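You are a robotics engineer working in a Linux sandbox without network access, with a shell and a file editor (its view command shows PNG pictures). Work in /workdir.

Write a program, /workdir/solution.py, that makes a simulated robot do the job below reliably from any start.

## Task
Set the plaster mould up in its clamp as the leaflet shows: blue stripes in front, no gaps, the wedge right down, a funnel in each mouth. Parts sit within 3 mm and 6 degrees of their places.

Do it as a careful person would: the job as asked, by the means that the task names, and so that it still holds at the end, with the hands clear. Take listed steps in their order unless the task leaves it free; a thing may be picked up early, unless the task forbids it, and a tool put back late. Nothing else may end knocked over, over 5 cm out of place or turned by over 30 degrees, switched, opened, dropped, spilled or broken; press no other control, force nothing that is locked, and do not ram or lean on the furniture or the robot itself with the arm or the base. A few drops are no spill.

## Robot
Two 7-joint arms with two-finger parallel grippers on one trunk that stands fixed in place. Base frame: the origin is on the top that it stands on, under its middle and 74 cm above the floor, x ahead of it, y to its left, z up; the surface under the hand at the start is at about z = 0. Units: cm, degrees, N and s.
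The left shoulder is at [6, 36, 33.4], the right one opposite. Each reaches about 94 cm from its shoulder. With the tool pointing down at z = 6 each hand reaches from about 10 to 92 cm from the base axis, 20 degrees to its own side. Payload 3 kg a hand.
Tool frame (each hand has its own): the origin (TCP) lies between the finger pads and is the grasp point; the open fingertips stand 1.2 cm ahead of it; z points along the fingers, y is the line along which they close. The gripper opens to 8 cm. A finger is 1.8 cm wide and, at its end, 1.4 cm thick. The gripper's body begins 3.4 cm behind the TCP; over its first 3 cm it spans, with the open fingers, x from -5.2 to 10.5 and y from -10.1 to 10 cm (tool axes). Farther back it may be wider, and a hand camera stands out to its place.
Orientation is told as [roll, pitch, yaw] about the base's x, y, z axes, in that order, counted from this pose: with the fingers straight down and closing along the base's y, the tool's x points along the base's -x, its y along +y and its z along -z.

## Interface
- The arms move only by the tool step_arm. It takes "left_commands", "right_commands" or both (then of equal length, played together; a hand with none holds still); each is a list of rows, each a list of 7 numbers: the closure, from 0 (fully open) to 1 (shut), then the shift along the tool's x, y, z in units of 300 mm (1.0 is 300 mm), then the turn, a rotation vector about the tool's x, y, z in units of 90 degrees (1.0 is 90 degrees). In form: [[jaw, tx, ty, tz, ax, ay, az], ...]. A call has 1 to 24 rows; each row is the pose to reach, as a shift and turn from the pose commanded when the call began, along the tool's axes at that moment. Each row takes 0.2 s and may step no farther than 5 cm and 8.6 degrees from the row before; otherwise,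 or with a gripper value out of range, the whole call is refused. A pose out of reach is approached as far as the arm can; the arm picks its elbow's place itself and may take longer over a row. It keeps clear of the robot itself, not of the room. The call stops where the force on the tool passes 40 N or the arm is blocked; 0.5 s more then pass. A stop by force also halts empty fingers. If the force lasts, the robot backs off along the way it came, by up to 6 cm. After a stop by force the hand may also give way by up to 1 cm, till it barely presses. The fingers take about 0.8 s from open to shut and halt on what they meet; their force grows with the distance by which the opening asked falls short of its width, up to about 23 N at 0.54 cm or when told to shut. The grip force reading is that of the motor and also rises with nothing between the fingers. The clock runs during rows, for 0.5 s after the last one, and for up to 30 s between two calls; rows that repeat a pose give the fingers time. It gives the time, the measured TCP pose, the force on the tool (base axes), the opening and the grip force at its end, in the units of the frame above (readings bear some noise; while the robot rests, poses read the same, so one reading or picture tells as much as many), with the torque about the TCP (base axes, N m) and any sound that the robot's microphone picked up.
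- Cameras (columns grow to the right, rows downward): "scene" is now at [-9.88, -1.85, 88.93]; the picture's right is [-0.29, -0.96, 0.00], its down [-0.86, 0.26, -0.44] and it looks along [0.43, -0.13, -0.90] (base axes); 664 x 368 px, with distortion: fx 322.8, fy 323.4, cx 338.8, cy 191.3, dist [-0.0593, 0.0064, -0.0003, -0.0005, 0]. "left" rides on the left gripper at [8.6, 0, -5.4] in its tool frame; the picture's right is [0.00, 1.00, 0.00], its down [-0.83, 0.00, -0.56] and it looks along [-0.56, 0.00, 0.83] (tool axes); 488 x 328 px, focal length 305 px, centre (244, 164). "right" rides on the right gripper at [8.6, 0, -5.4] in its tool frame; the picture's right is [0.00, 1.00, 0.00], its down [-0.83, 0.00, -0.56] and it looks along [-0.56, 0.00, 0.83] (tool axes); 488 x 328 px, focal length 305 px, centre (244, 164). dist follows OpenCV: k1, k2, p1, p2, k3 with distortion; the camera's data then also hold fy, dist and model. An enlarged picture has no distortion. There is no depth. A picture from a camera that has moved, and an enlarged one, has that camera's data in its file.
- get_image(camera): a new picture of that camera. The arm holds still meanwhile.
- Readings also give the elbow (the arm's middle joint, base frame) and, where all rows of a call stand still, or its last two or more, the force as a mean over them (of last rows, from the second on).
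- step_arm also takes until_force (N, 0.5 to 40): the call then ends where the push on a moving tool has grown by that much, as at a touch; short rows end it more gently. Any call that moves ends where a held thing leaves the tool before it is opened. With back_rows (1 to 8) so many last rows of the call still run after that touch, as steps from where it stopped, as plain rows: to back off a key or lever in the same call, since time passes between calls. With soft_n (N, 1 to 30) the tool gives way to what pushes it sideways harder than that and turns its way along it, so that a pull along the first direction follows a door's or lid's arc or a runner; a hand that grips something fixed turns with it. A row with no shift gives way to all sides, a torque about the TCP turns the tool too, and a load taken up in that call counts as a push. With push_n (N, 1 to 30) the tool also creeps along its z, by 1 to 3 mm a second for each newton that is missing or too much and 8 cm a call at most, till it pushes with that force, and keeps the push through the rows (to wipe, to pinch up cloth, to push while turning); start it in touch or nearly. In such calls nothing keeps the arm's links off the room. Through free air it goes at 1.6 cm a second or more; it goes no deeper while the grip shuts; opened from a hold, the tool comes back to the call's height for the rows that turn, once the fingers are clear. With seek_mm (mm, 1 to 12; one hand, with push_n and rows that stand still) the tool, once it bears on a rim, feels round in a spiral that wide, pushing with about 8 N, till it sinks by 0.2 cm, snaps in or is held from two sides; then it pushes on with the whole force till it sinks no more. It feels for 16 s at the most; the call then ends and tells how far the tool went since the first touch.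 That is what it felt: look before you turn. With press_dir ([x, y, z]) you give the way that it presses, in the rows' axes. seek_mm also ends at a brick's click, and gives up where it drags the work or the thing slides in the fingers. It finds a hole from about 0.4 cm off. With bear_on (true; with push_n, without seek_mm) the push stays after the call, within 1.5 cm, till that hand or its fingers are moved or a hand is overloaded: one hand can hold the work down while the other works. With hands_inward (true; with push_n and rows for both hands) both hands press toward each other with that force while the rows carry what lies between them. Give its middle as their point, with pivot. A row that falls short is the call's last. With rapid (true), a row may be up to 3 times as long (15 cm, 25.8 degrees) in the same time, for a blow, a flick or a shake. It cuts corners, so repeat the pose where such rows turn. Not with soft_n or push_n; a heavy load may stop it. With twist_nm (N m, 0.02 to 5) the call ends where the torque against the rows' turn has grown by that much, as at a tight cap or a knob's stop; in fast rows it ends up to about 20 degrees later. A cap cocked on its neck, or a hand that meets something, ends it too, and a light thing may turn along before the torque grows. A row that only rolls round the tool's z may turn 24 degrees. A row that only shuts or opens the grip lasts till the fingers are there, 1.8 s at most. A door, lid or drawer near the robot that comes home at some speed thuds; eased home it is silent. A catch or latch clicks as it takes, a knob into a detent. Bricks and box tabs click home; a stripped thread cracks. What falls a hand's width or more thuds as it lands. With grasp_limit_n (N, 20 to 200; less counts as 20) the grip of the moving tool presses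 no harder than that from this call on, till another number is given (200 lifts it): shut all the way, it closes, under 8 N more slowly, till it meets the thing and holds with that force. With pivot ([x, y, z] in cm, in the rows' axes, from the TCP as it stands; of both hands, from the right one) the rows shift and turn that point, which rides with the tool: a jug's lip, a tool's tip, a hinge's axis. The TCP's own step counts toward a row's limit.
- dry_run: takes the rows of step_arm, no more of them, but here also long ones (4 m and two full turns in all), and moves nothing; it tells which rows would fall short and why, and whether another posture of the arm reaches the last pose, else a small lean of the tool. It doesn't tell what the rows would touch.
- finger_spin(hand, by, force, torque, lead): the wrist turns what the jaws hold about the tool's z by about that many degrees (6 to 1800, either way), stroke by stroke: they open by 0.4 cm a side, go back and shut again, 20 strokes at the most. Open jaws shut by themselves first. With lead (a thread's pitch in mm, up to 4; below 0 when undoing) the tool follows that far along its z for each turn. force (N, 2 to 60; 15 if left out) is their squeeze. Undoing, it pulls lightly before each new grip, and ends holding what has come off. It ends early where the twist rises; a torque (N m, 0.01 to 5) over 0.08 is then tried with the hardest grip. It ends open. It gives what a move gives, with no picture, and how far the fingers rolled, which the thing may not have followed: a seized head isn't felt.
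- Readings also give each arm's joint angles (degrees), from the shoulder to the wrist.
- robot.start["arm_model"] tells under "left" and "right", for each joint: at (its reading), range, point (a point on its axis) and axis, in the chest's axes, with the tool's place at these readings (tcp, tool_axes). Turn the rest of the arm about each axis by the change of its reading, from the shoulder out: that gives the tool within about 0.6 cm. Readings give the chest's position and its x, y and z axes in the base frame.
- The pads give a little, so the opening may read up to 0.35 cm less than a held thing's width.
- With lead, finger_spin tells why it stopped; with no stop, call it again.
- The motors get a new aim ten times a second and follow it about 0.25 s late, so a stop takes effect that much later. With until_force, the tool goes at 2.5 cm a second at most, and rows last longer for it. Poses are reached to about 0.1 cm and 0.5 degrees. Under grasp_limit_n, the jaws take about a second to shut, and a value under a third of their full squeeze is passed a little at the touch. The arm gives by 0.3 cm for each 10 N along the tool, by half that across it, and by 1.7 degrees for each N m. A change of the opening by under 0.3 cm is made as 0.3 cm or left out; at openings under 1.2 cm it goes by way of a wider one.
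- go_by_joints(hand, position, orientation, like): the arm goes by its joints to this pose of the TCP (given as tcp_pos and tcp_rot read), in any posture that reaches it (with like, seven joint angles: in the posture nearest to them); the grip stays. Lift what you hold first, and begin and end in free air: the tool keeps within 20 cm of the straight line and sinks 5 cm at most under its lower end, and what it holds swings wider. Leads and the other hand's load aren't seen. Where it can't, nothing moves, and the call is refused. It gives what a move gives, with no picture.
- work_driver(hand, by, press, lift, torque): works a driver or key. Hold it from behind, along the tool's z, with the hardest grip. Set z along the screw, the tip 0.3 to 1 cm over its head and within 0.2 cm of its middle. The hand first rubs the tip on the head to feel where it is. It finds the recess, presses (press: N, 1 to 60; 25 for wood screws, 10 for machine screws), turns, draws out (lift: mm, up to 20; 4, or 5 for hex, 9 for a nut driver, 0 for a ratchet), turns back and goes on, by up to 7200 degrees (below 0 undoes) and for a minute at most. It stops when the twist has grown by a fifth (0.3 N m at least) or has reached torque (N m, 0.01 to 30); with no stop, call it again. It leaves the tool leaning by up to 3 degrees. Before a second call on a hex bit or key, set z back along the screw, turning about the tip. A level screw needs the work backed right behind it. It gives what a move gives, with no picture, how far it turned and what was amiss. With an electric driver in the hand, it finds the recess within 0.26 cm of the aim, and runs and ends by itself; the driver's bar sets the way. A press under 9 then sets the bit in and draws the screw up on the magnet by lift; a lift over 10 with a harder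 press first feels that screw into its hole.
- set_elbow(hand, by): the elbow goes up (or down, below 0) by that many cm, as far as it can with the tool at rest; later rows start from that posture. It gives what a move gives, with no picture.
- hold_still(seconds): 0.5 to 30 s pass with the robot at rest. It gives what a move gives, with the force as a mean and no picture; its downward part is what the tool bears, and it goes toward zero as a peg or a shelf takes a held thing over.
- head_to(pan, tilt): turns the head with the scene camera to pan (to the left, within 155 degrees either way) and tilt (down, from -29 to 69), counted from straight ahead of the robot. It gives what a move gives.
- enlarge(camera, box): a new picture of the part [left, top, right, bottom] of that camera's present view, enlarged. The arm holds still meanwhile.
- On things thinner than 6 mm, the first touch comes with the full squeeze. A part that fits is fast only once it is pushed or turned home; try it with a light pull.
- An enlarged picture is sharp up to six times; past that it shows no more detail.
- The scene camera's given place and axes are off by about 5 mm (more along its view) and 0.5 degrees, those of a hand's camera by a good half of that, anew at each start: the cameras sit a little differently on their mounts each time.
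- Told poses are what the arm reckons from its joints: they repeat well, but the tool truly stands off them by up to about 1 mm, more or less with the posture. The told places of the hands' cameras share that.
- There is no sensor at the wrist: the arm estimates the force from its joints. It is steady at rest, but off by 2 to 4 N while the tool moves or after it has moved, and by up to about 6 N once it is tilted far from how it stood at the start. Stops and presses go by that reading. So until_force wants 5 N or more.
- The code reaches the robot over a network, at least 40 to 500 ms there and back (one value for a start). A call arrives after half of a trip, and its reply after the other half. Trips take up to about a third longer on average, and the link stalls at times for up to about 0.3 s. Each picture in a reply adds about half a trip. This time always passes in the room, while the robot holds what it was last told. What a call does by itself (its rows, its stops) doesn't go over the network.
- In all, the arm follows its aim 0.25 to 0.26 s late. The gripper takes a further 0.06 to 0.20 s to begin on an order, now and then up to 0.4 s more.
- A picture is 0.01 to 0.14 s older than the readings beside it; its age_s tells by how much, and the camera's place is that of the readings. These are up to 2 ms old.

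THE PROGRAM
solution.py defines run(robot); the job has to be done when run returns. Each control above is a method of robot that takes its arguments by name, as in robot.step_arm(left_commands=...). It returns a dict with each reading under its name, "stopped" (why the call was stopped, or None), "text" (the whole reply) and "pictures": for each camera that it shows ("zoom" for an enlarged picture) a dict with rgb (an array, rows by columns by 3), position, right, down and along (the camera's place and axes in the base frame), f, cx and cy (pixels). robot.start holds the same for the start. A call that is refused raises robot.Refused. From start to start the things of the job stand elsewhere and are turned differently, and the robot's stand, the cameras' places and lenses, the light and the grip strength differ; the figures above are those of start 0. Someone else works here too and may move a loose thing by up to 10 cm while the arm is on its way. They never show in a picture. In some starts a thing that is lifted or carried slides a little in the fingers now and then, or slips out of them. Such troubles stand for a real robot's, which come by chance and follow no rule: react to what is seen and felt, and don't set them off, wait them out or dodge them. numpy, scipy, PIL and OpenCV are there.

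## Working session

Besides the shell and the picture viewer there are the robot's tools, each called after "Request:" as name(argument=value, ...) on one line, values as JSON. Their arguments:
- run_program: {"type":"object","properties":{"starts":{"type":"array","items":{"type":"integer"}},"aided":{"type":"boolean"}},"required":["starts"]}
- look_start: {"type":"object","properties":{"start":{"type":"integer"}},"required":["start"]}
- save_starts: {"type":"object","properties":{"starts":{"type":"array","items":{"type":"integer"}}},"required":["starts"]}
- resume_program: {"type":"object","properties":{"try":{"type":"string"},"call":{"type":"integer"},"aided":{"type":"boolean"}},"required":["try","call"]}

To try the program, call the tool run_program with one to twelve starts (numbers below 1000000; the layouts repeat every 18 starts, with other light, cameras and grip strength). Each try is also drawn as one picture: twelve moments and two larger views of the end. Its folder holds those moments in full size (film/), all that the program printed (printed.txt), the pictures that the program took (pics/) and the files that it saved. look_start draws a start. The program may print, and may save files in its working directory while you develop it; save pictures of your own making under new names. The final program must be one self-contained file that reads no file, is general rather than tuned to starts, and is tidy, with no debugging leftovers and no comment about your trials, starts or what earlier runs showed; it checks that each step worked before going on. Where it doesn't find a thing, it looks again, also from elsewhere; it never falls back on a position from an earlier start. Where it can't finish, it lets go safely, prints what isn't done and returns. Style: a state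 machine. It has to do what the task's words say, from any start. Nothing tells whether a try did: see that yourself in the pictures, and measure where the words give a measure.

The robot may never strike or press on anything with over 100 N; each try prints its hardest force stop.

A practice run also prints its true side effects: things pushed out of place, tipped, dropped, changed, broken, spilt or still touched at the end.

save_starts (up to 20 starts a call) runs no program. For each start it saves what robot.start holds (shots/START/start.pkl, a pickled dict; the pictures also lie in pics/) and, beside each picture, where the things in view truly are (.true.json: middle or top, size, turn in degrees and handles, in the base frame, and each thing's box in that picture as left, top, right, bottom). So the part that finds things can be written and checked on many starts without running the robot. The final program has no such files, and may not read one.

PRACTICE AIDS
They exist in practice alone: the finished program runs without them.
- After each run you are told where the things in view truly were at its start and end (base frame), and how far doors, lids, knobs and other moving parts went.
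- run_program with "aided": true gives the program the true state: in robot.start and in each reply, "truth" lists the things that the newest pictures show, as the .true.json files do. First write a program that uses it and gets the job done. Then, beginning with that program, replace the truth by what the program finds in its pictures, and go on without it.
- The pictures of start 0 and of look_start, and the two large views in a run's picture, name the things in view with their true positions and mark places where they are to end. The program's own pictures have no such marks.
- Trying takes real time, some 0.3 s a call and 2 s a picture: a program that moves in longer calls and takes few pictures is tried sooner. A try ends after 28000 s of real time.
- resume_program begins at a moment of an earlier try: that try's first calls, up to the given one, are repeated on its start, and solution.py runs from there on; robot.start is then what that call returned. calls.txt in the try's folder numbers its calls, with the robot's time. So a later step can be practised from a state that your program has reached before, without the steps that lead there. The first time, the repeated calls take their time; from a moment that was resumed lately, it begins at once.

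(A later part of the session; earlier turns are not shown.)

Request:
run_program(starts=[3012,3013,3014,3015,3016,3017,3018,3019,3020,3021,3022,3023])

```text
start 3012: the program ran to its end; ended at 1211 s after 570 calls; force stops 0; side effects: none; picture: runs/033_start3012/film.png
truly, at the start (base frame, cm): keyed mould end middle [33.1, 15.3, 3.9], turned 29.0 degrees; middle mould piece middle [16.5, -17.9, 3.9], turned 76.0 degrees; middle mould piece middle [44.9, 28.7, 3.9], turned 30.0 degrees; middle mould piece middle [31.5, -35.2, 3.9], turned 13.0 degrees; socketed mould end middle [34.7, 25.7, 3.9], turned -151.0 degrees; pressure block middle [24.2, -46.4, 3.5], turned 152.0 degrees; red wedge middle [26.8, -24.4, 0.8], turned 52.0 degrees; slip funnel middle [24.9, 5.2, 2.9], turned -77.0 degrees; slip funnel middle [26.0, 0.7, 2.9], turned -77.0 degrees; slip funnel middle [27.0, -3.8, 2.9], turned -77.0 degrees; slip funnel middle [28.1, -8.3, 2.9], turned -77.0 degrees; leaflet middle [61.5, -18.4, 13.3], turned -100.0 degrees
truly, at the end (base frame, cm): keyed mould end middle [39.5, 3.9, 5.1], turned -90.0 degrees; middle mould piece middle [39.5, -8.1, 5.1], turned -90.0 degrees; middle mould piece middle [39.4, 0.3, 5.1], turned -90.0 degrees; middle mould piece middle [39.4, -3.9, 5.1], turned -90.0 degrees; socketed mould end middle [39.5, -11.5, 5.1], turned -90.0 degrees; pressure block middle [39.6, -14.0, 4.7], turned 90.0 degrees; red wedge middle [39.5, -16.5, 6.4], turned -90.0 degrees; slip funnel middle [39.5, -10.1, 9.7], turned -84.0 degrees; slip funnel middle [39.4, -1.6, 9.7], turned 43.0 degrees; slip funnel middle [39.5, 2.5, 9.7], turned -103.0 degrees; slip funnel middle [39.5, -5.9, 9.7], turned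 11.0 degrees
Trouble: the wedge has been moved.

start 3013: the program ran to its end; ended at 1845 s after 891 calls; force stops 0; side effects: none; picture: runs/033_start3013/film.png
truly, at the start (base frame, cm): keyed mould end middle [36.8, 12.5, 3.9], turned -173.0 degrees; middle mould piece middle [24.5, -3.4, 3.9], turned 9.0 degrees; middle mould piece middle [48.4, 4.0, 3.9], turned 44.0 degrees; middle mould piece middle [20.2, -38.8, 3.9], turned -8.0 degrees; socketed mould end middle [28.5, 24.8, 3.9], turned -97.0 degrees; pressure block middle [50.1, -26.0, 3.5], turned -106.0 degrees; red wedge middle [30.9, -35.0, 5.7], turned -87.0 degrees; slip funnel middle [29.6, 9.4, 2.0], turned -25.0 degrees; slip funnel middle [30.3, -20.8, 2.9], turned -87.0 degrees; slip funnel middle [30.5, -25.4, 2.9], turned -87.0 degrees; slip funnel middle [30.7, -30.0, 2.9], turned -87.0 degrees; leaflet middle [64.8, -7.2, 13.3], turned -90.0 degrees; funnel stand middle [30.5, -25.4, 1.1], turned -87.0 degrees
truly, at the end (base frame, cm): keyed mould end middle [39.5, -1.0, 5.1], turned -90.0 degrees; middle mould piece middle [39.5, -13.0, 5.1], turned -90.0 degrees; middle mould piece middle [39.6, -4.6, 5.1], turned -90.0 degrees; middle mould piece middle [39.5, -8.8, 5.1], turned -90.0 degrees; socketed mould end middle [39.5, -16.5, 5.1], turned -90.0 degrees; pressure block middle [39.5, -19.0, 4.7], turned -90.0 degrees; red wedge middle [39.5, -21.4, 6.4], turned -90.0 degrees; slip funnel middle [39.5, -2.4, 9.7], turned 1.0 degrees; slip funnel middle [39.5, -10.8, 9.7], turned -164.0 degrees; slip funnel middle [39.5, -6.6, 9.7], turned -87.0 degrees; slip funnel middle [39.5, -14.9, 9.7], turned -29.0 degrees
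Trouble: the middle mould piece slipped from the jaws.
Trouble: the middle mould piece slid in the jaws.
Trouble: no middle mould piece is to be seen.
Trouble: the pressure block slipped from the jaws.
Trouble: the funnel slipped from the jaws.

start 3014: the program ran to its end; ended at 1170 s after 516 calls; force stops 0; side effects: none; picture: runs/033_start3014/film.png
truly, at the start (base frame, cm): keyed mould end middle [20.6, -4.9, 3.9], turned 175.0 degrees; middle mould piece middle [28.7, -30.6, 3.9], turned 82.0 degrees; middle mould piece middle [21.1, 8.6, 3.9], turned 108.0 degrees; middle mould piece middle [44.2, -36.5, 3.9], turned 40.0 degrees; socketed mould end middle [50.6, -7.3, 3.9], turned -179.0 degrees; pressure block middle [18.9, -15.7, 3.5], turned 4.0 degrees; red wedge middle [26.1, -19.7, 3.0], turned 106.0 degrees; slip funnel middle [29.5, 0.9, 2.9], turned -95.0 degrees; slip funnel middle [29.1, -3.7, 2.9], turned -95.0 degrees; slip funnel middle [28.7, -8.3, 2.9], turned -95.0 degrees; slip funnel middle [28.5, -12.8, 2.9], turned -96.0 degrees; leaflet middle [65.2, -9.2, 13.3], turned -90.0 degrees; funnel stand middle [28.7, -8.3, 1.1], turned -95.0 degrees
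truly, at the end (base frame, cm): keyed mould end middle [39.4, 3.9, 5.1], turned -90.0 degrees; middle mould piece middle [39.4, 0.3, 5.1], turned -90.0 degrees; middle mould piece middle [39.5, -8.1, 5.1], turned -90.0 degrees; middle mould piece middle [39.4, -3.9, 5.1], turned -90.0 degrees; socketed mould end middle [39.5, -11.5, 5.1], turned -90.0 degrees; pressure block middle [39.5, -14.0, 4.7], turned -90.0 degrees; red wedge middle [39.6, -16.5, 6.4], turned -90.0 degrees; slip funnel middle [39.5, -10.0, 9.7], turned 35.0 degrees; slip funnel middle [39.4, -5.8, 9.7], turned -52.0 degrees; slip funnel middle [39.4, -1.6, 9.7], turned -52.0 degrees; slip funnel middle [39.4, 2.7, 9.7], turned -175.0 degrees

start 3015: the program ran to its end; ended at 1589 s after 702 calls; force stops 0; side effects: none; picture: runs/033_start3015/film.png
truly, at the start (base frame, cm): keyed mould end middle [35.6, 12.7, 3.9], turned 36.0 degrees; middle mould piece middle [37.2, -34.4, 3.9], turned -2.0 degrees; middle mould piece middle [31.4, 20.8, 3.9], turned 114.0 degrees; middle mould piece middle [41.6, -20.2, 3.9], turned 3.0 degrees; socketed mould end middle [29.0, 3.9, 3.9], turned 100.0 degrees; pressure block middle [27.4, -34.9, 3.5], turned -158.0 degrees; red wedge middle [26.4, -24.0, 5.7], turned -78.0 degrees; slip funnel middle [21.3, 5.1, 2.0], turned -179.0 degrees; slip funnel middle [23.5, -10.0, 2.9], turned -78.0 degrees; slip funnel middle [24.4, -14.5, 2.9], turned -78.0 degrees; slip funnel middle [25.4, -19.0, 2.9], turned -78.0 degrees; leaflet middle [55.8, -2.9, 13.3], turned -91.0 degrees
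truly, at the end (base frame, cm): keyed mould end middle [34.5, -1.1, 5.1], turned -90.0 degrees; middle mould piece middle [34.4, -13.1, 5.1], turned -90.0 degrees; middle mould piece middle [34.4, -8.9, 5.1], turned -90.0 degrees; middle mould piece middle [34.4, -4.7, 5.1], turned -90.0 degrees; socketed mould end middle [34.5, -16.6, 5.1], turned -90.0 degrees; pressure block middle [34.5, -19.1, 4.7], turned 90.0 degrees; red wedge middle [34.5, -21.5, 6.4], turned -90.0 degrees; slip funnel middle [34.4, -2.5, 9.7], turned -180.0 degrees; slip funnel middle [34.5, -6.7, 9.7], turned -137.0 degrees; slip funnel middle [34.4, -10.9, 9.7], turned 34.0 degrees; slip funnel middle [34.4, -15.2, 9.7], turned 179.0 degrees
Trouble: the middle mould piece slipped from the jaws.

start 3016: the program ran to its end; ended at 1032 s after 491 calls; force stops 0; side effects: none; picture: runs/033_start3016/film.png
truly, at the start (base frame, cm): keyed mould end middle [20.6, 21.5, 3.9], turned 164.0 degrees; middle mould piece middle [36.1, -27.9, 3.9], turned 103.0 degrees; middle mould piece middle [29.6, 20.4, 3.9], turned -140.0 degrees; middle mould piece middle [46.8, -25.2, 3.9], turned 160.0 degrees; socketed mould end middle [38.2, 21.1, 3.9], turned -163.0 degrees; pressure block middle [23.9, -27.8, 3.5], turned -109.0 degrees; red wedge middle [26.1, -15.6, 5.7], turned -76.0 degrees; slip funnel middle [21.4, 2.7, 2.9], turned -76.0 degrees; slip funnel middle [22.6, -1.8, 2.9], turned -76.0 degrees; slip funnel middle [23.7, -6.3, 2.9], turned -76.0 degrees; slip funnel middle [24.8, -10.7, 2.9], turned -76.0 degrees; leaflet middle [63.2, -2.5, 13.3], turned -92.0 degrees; middle fountain dish middle [48.5, 54.5, 1.3], turned -90.0 degrees; large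 fountain dish middle [34.5, 49.5, 1.3], turned -90.0 degrees
truly, at the end (base frame, cm): keyed mould end middle [39.5, 3.9, 5.1], turned -90.0 degrees; middle mould piece middle [39.5, -8.2, 5.1], turned -90.0 degrees; middle mould piece middle [39.4, 0.3, 5.1], turned -90.0 degrees; middle mould piece middle [39.5, -3.9, 5.1], turned -90.0 degrees; socketed mould end middle [39.5, -11.6, 5.1], turned -90.0 degrees; pressure block middle [39.5, -14.1, 4.7], turned -90.0 degrees; red wedge middle [39.5, -16.5, 6.4], turned -90.0 degrees; slip funnel middle [39.5, -6.0, 9.7], turned 42.0 degrees; slip funnel middle [39.5, -1.7, 9.7], turned -79.0 degrees; slip funnel middle [39.5, 2.5, 9.7], turned -38.0 degrees; slip funnel middle [39.5, -10.1, 9.7], turned -89.0 degrees

start 3017: the program ran to its end; ended at 1099 s after 541 calls; force stops 0; side effects: none; picture: runs/033_start3017/film.png
truly, at the start (base frame, cm): keyed mould end middle [25.4, 18.7, 3.9], turned -47.0 degrees; middle mould piece middle [40.6, -16.8, 3.9], turned 179.0 degrees; middle mould piece middle [9.0, 8.1, 3.9], turned -146.0 degrees; middle mould piece middle [38.8, -30.8, 3.9], turned 22.0 degrees; socketed mould end middle [39.3, 24.7, 3.9], turned -160.0 degrees; pressure block middle [16.6, -18.5, 3.5], turned 164.0 degrees; red wedge middle [20.6, -9.9, 5.7], turned -106.0 degrees; slip funnel middle [25.9, 8.3, 2.9], turned -106.0 degrees; slip funnel middle [24.6, 3.8, 2.9], turned -106.0 degrees; slip funnel middle [23.3, -0.6, 2.9], turned -106.0 degrees; slip funnel middle [22.0, -5.0, 2.9], turned -106.0 degrees; leaflet middle [62.4, 11.6, 13.3], turned -97.0 degrees; funnel stand middle [23.3, -0.6, 1.1], turned -106.0 degrees; large fountain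 dish middle [34.5, 59.5, 1.3], turned -90.0 degrees
truly, at the end (base frame, cm): keyed mould end middle [39.4, 14.0, 5.1], turned -90.0 degrees; middle mould piece middle [39.4, 10.4, 5.1], turned -90.0 degrees; middle mould piece middle [39.4, 1.9, 5.1], turned -90.0 degrees; middle mould piece middle [39.5, 6.2, 5.1], turned -90.0 degrees; socketed mould end middle [39.5, -1.5, 5.1], turned -90.0 degrees; pressure block middle [39.5, -4.0, 4.7], turned 90.0 degrees; red wedge middle [39.5, -6.4, 6.4], turned -90.0 degrees; slip funnel middle [39.5, 0.0, 9.7], turned 131.0 degrees; slip funnel middle [39.4, 8.4, 9.7], turned -116.0 degrees; slip funnel middle [39.4, 12.6, 9.7], turned -64.0 degrees; slip funnel middle [39.5, 4.1, 9.7], turned -40.0 degrees
Trouble: the hand met something on its way to the middle mould piece.

start 3018: the program ran to its end; ended at 1191 s after 541 calls; force stops 0; side effects: none; picture: runs/033_start3018/film.png
truly, at the start (base frame, cm): keyed mould end middle [33.8, 38.1, 3.9], turned 164.0 degrees; middle mould piece middle [48.7, -5.1, 3.9], turned -160.0 degrees; middle mould piece middle [29.5, 19.9, 3.9], turned -62.0 degrees; middle mould piece middle [33.7, -32.7, 3.9], turned -74.0 degrees; socketed mould end middle [13.5, 4.7, 3.9], turned 122.0 degrees; pressure block middle [46.6, -21.1, 3.5], turned -48.0 degrees; red wedge middle [24.6, -21.6, 0.8], turned -138.0 degrees; slip funnel middle [27.5, 7.5, 2.9], turned -90.0 degrees; slip funnel middle [27.5, 2.9, 2.9], turned -90.0 degrees; slip funnel middle [27.5, -1.7, 2.9], turned -90.0 degrees; slip funnel middle [27.5, -6.3, 2.9], turned -90.0 degrees; leaflet middle [64.1, -1.5, 13.3], turned -91.0 degrees; large fountain dish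 middle [34.5, 54.5, 1.3], turned -90.0 degrees; middle fountain dish middle [48.5, 59.5, 1.3], turned -90.0 degrees; funnel stand middle [27.5, -1.7, 1.1], turned -90.0 degrees
truly, at the end (base frame, cm): keyed mould end middle [39.5, 8.9, 5.1], turned -90.0 degrees; middle mould piece middle [39.6, 1.1, 5.1], turned -90.0 degrees; middle mould piece middle [39.5, -3.1, 5.1], turned -90.0 degrees; middle mould piece middle [39.5, 5.3, 5.1], turned -90.0 degrees; socketed mould end middle [39.6, -6.5, 5.1], turned -90.0 degrees; pressure block middle [39.4, -9.0, 4.7], turned -90.0 degrees; red wedge middle [39.6, -11.5, 6.4], turned -90.0 degrees; slip funnel middle [39.6, 3.5, 9.7], turned -130.0 degrees; slip funnel middle [39.6, -5.0, 9.7], turned 4.0 degrees; slip funnel middle [39.6, -0.7, 9.7], turned -51.0 degrees; slip funnel middle [39.5, 7.6, 9.7], turned -165.0 degrees

start 3019: the program ran to its end; ended at 1240 s after 558 calls; force stops 0; side effects: none; picture: runs/033_start3019/film.png
truly, at the start (base frame, cm): keyed mould end middle [47.5, -0.2, 3.9], turned -97.0 degrees; middle mould piece middle [16.3, -8.4, 3.9], turned 58.0 degrees; middle mould piece middle [36.1, 17.4, 3.9], turned 158.0 degrees; middle mould piece middle [57.2, -42.2, 3.9], turned -141.0 degrees; socketed mould end middle [47.7, 13.3, 3.9], turned 170.0 degrees; pressure block middle [44.7, -29.6, 3.5], turned -151.0 degrees; red wedge middle [33.1, -27.5, 0.8], turned -164.0 degrees; slip funnel middle [27.5, 8.1, 2.0], turned 106.0 degrees; slip funnel middle [29.0, -8.2, 2.9], turned -83.0 degrees; slip funnel middle [29.6, -12.7, 2.9], turned -83.0 degrees; slip funnel middle [30.2, -17.3, 2.9], turned -83.0 degrees; leaflet middle [62.1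, -1.8, 13.3], turned -90.0 degrees
truly, at the end (base frame, cm): keyed mould end middle [39.5, 3.9, 5.1], turned -90.0 degrees; middle mould piece middle [39.6, -8.1, 5.1], turned -90.0 degrees; middle mould piece middle [39.5, 0.3, 5.1], turned -90.0 degrees; middle mould piece middle [39.5, -3.9, 5.1], turned -90.0 degrees; socketed mould end middle [39.5, -11.5, 5.1], turned -90.0 degrees; pressure block middle [39.5, -14.0, 4.7], turned 90.0 degrees; red wedge middle [39.6, -16.5, 6.4], turned -90.0 degrees; slip funnel middle [39.5, 2.6, 9.7], turned -179.0 degrees; slip funnel middle [39.5, -1.6, 9.7], turned -148.0 degrees; slip funnel middle [39.6, -9.9, 9.7], turned -4.0 degrees; slip funnel middle [39.6, -5.9, 9.7], turned -54.0 degrees

start 3020: the program ran to its end; ended at 1279 s after 572 calls; force stops 0; side effects: none; picture: runs/033_start3020/film.png
truly, at the start (base frame, cm): keyed mould end middle [38.6, 13.6, 3.9], turned -125.0 degrees; middle mould piece middle [14.0, -20.9, 3.9], turned -161.0 degrees; middle mould piece middle [11.0, -6.0, 3.9], turned 174.0 degrees; middle mould piece middle [31.1, -37.4, 3.9], turned -60.0 degrees; socketed mould end middle [14.4, 1.2, 3.9], turned 71.0 degrees; pressure block middle [22.4, -27.3, 3.5], turned -79.0 degrees; red wedge middle [23.5, -16.3, 5.7], turned -89.0 degrees; slip funnel middle [15.8, 7.7, 2.0], turned -79.0 degrees; slip funnel middle [23.3, -2.1, 2.9], turned -89.0 degrees; slip funnel middle [23.4, -6.7, 2.9], turned -89.0 degrees; slip funnel middle [23.4, -11.3, 2.9], turned -89.0 degrees; leaflet middle [55.7, -14.9, 13.3], turned -92.0 degrees
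truly, at the end (base frame, cm): keyed mould end middle [34.6, 4.0, 5.1], turned -90.0 degrees; middle mould piece middle [34.5, -8.1, 5.1], turned -90.0 degrees; middle mould piece middle [34.5, -3.8, 5.1], turned -90.0 degrees; middle mould piece middle [34.5, 0.4, 5.1], turned -90.0 degrees; socketed mould end middle [34.5, -11.5, 5.1], turned -90.0 degrees; pressure block middle [34.6, -14.0, 4.7], turned -90.0 degrees; red wedge middle [34.6, -16.5, 6.4], turned -90.0 degrees; slip funnel middle [34.5, 2.6, 9.7], turned -108.0 degrees; slip funnel middle [34.5, -10.1, 9.7], turned -157.0 degrees; slip funnel middle [34.5, -5.8, 9.7], turned 31.0 degrees; slip funnel middle [34.4, -1.6, 9.7], turned 36.0 degrees

start 3021: the program ran to its end; ended at 1480 s after 701 calls; force stops 0; side effects: none; picture: runs/033_start3021/film.png
truly, at the start (base frame, cm): keyed mould end middle [45.1, 9.8, 3.9], turned 93.0 degrees; middle mould piece middle [4.9, -11.0, 3.9], turned -160.0 degrees; middle mould piece middle [37.3, 29.7, 3.9], turned 174.0 degrees; middle mould piece middle [43.4, -18.9, 3.9], turned -87.0 degrees; socketed mould end middle [38.7, 20.8, 3.9], turned -16.0 degrees; pressure block middle [15.5, -13.4, 3.5], turned 6.0 degrees; red wedge middle [31.8, -27.4, 0.8], turned 41.0 degrees; slip funnel middle [27.0, 16.9, 2.9], turned -101.0 degrees; slip funnel middle [26.2, 12.4, 2.9], turned -101.0 degrees; slip funnel middle [25.3, 7.9, 2.9], turned -101.0 degrees; slip funnel middle [24.5, 3.4, 2.9], turned -101.0 degrees; leaflet middle [60.3, 1.0, 13.3], turned -90.0 degrees; middle fountain dish middle [43.5, 59.5, 1.3], turned -90.0 degrees; large fountain dish middle [29.5, 54.5, 1.3], turned -90.0 degrees
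truly, at the end (base frame, cm): keyed mould end middle [34.5, 9.0, 5.1], turned -90.0 degrees; middle mould piece middle [34.5, -3.0, 5.1], turned -90.0 degrees; middle mould piece middle [34.5, 1.2, 5.1], turned -90.0 degrees; middle mould piece middle [34.5, 5.4, 5.1], turned -90.0 degrees; socketed mould end middle [34.5, -6.5, 5.1], turned -90.0 degrees; pressure block middle [34.5, -9.0, 4.7], turned -90.0 degrees; red wedge middle [34.5, -11.4, 6.4], turned -90.0 degrees; slip funnel middle [34.5, 7.7, 9.7], turned -34.0 degrees; slip funnel middle [34.4, 3.5, 9.7], turned -124.0 degrees; slip funnel middle [34.5, -4.9, 9.7], turned -2.0 degrees; slip funnel middle [34.5, -0.8, 9.7], turned -50.0 degrees
Trouble: the middle mould piece has been moved.
Trouble: the wedge slipped from the jaws.

start 3022: the program ran to its end; ended at 1250 s after 628 calls; force stops 0; side effects: none; picture: runs/033_start3022/film.png
truly, at the start (base frame, cm): keyed mould end middle [48.9, 21.2, 3.9], turned 131.0 degrees; middle mould piece middle [28.3, -40.7, 3.9], turned -132.0 degrees; middle mould piece middle [24.9, 15.3, 3.9], turned 175.0 degrees; middle mould piece middle [48.4, -27.7, 3.9], turned 56.0 degrees; socketed mould end middle [49.5, 10.9, 3.9], turned -20.0 degrees; pressure block middle [18.0, -13.1, 3.5], turned 30.0 degrees; red wedge middle [21.1, -24.3, 0.8], turned 176.0 degrees; slip funnel middle [23.6, 8.8, 1.4], turned 60.0 degrees; slip funnel middle [26.4, -1.8, 2.9], turned -84.0 degrees; slip funnel middle [26.9, -6.4, 2.9], turned -84.0 degrees; slip funnel middle [27.4, -11.0, 2.9], turned -84.0 degrees; leaflet middle [64.2, -8.8, 13.3], turned -90.0 degrees
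truly, at the end (base frame, cm): keyed mould end middle [39.5, 3.9, 5.1], turned -90.0 degrees; middle mould piece middle [39.5, -8.1, 5.1], turned -90.0 degrees; middle mould piece middle [39.5, 0.3, 5.1], turned -90.0 degrees; middle mould piece middle [39.5, -3.9, 5.1], turned -90.0 degrees; socketed mould end middle [39.4, -11.5, 5.1], turned -90.0 degrees; pressure block middle [39.5, -14.0, 4.7], turned -90.0 degrees; red wedge middle [39.3, -16.5, 6.4], turned -90.0 degrees; slip funnel middle [39.4, -10.1, 9.7], turned 90.0 degrees; slip funnel middle [39.5, -5.7, 9.7], turned -102.0 degrees; slip funnel middle [39.5, 2.6, 9.7], turned 3.0 degrees; slip funnel middle [39.5, -1.6, 9.7], turned -151.0 degrees
Trouble: the funnel slid in the jaws.
Trouble: the funnel slid in the jaws.
Trouble: the funnel slid in the jaws.
Trouble: the funnel slid in the jaws.

start 3023: the program ran to its end; ended at 862 s after 467 calls; force stops 0; side effects: none; picture: runs/033_start3023/film.png
truly, at the start (base frame, cm): keyed mould end middle [31.3, 4.8, 3.9], turned -44.0 degrees; middle mould piece middle [45.3, -43.4, 3.9], turned -146.0 degrees; middle mould piece middle [19.9, 11.9, 3.9], turned 21.0 degrees; middle mould piece middle [49.8, -25.7, 3.9], turned 75.0 degrees; socketed mould end middle [40.9, 10.7, 3.9], turned 64.0 degrees; pressure block middle [47.9, -35.4, 3.5], turned 98.0 degrees; red wedge middle [26.7, -27.2, 5.7], turned -86.0 degrees; slip funnel middle [23.9, 0.0, 2.0], turned 173.0 degrees; slip funnel middle [25.7, -13.0, 2.9], turned -86.0 degrees; slip funnel middle [26.0, -17.6, 2.9], turned -86.0 degrees; slip funnel middle [26.4, -22.2, 2.9], turned -86.0 degrees; leaflet middle [65.2, -17.0, 13.3], turned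 -90.0 degrees
truly, at the end (base frame, cm): keyed mould end middle [39.5, -6.0, 5.1], turned -90.0 degrees; middle mould piece middle [39.5, -18.1, 5.1], turned -90.0 degrees; middle mould piece middle [39.5, -9.6, 5.1], turned -90.0 degrees; middle mould piece middle [39.5, -13.9, 5.1], turned -90.0 degrees; socketed mould end middle [39.5, -21.5, 5.1], turned -90.0 degrees; pressure block middle [39.4, -24.0, 4.7], turned -90.0 degrees; red wedge middle [39.5, -26.5, 6.4], turned -90.0 degrees; slip funnel middle [39.6, -7.4, 9.7], turned 145.0 degrees; slip funnel middle [39.6, -15.9, 9.7], turned -104.0 degrees; slip funnel middle [39.5, -11.7, 9.7], turned -126.0 degrees; slip funnel middle [39.5, -20.1, 9.7], turned 161.0 degrees
```

View /workdir/runs/033_start3013/film.png

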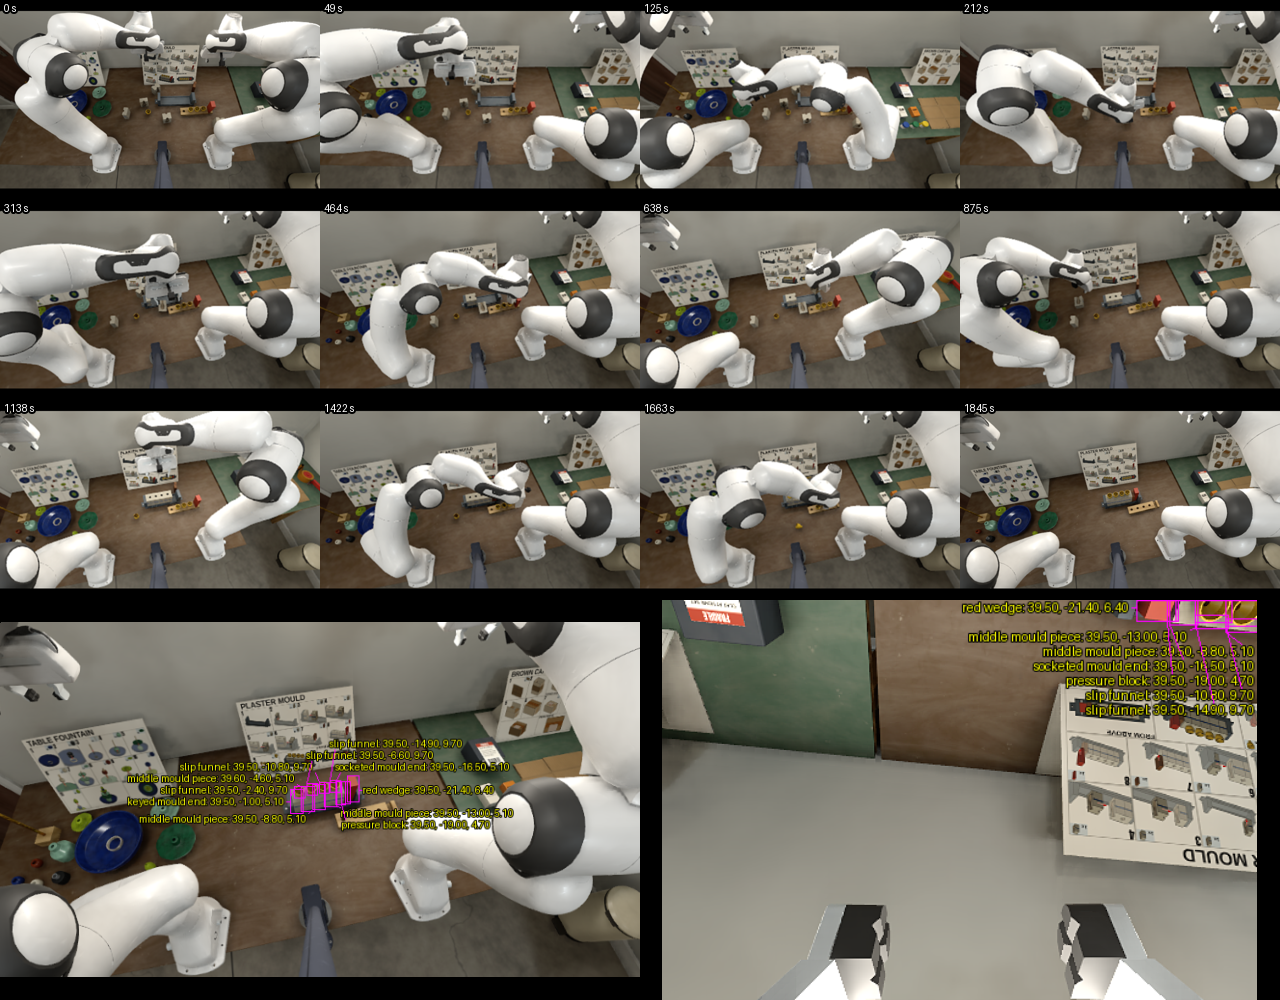

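```bash
cd /workdir; cmp solution.py runs/033_start3013/solution.py && echo "same file as run"; grep -n "print(" solution.py; grep -n -i -E "debug|truth|open\(|pickle|sleep|layout|trial" solution.py; grep -l "Not done" runs/033_*/printed.txt; for d in runs/033_*; do echo -n "${d##*start}: $(grep -c slipped $d/printed.txt) slipped, $(grep -c 'slid in' $d/printed.txt) slid | "; done; echo; tail -4 solution.py
```

```text
same file as run
537:    def footprint(self, area, level):
754:        area = view.footprint(area, self.level)
1817:                print(f"Trouble: {trouble}.")
2222:        print("Not done:", ", ".join(step.kind.name for step in self.bench.steps_left()) or "the last inspection")
3012: 0 slipped, 0 slid | 3013: 3 slipped, 1 slid | 3014: 0 slipped, 0 slid | 3015: 1 slipped, 0 slid | 3016: 0 slipped, 0 slid | 3017: 0 slipped, 0 slid | 3018: 0 slipped, 0 slid | 3019: 0 slipped, 0 slid | 3020: 0 slipped, 0 slid | 3021: 1 slipped, 0 slid | 3022: 0 slipped, 4 slid | 3023: 0 slipped, 0 slid | 


def run(robot):
    Job(robot).run()
```

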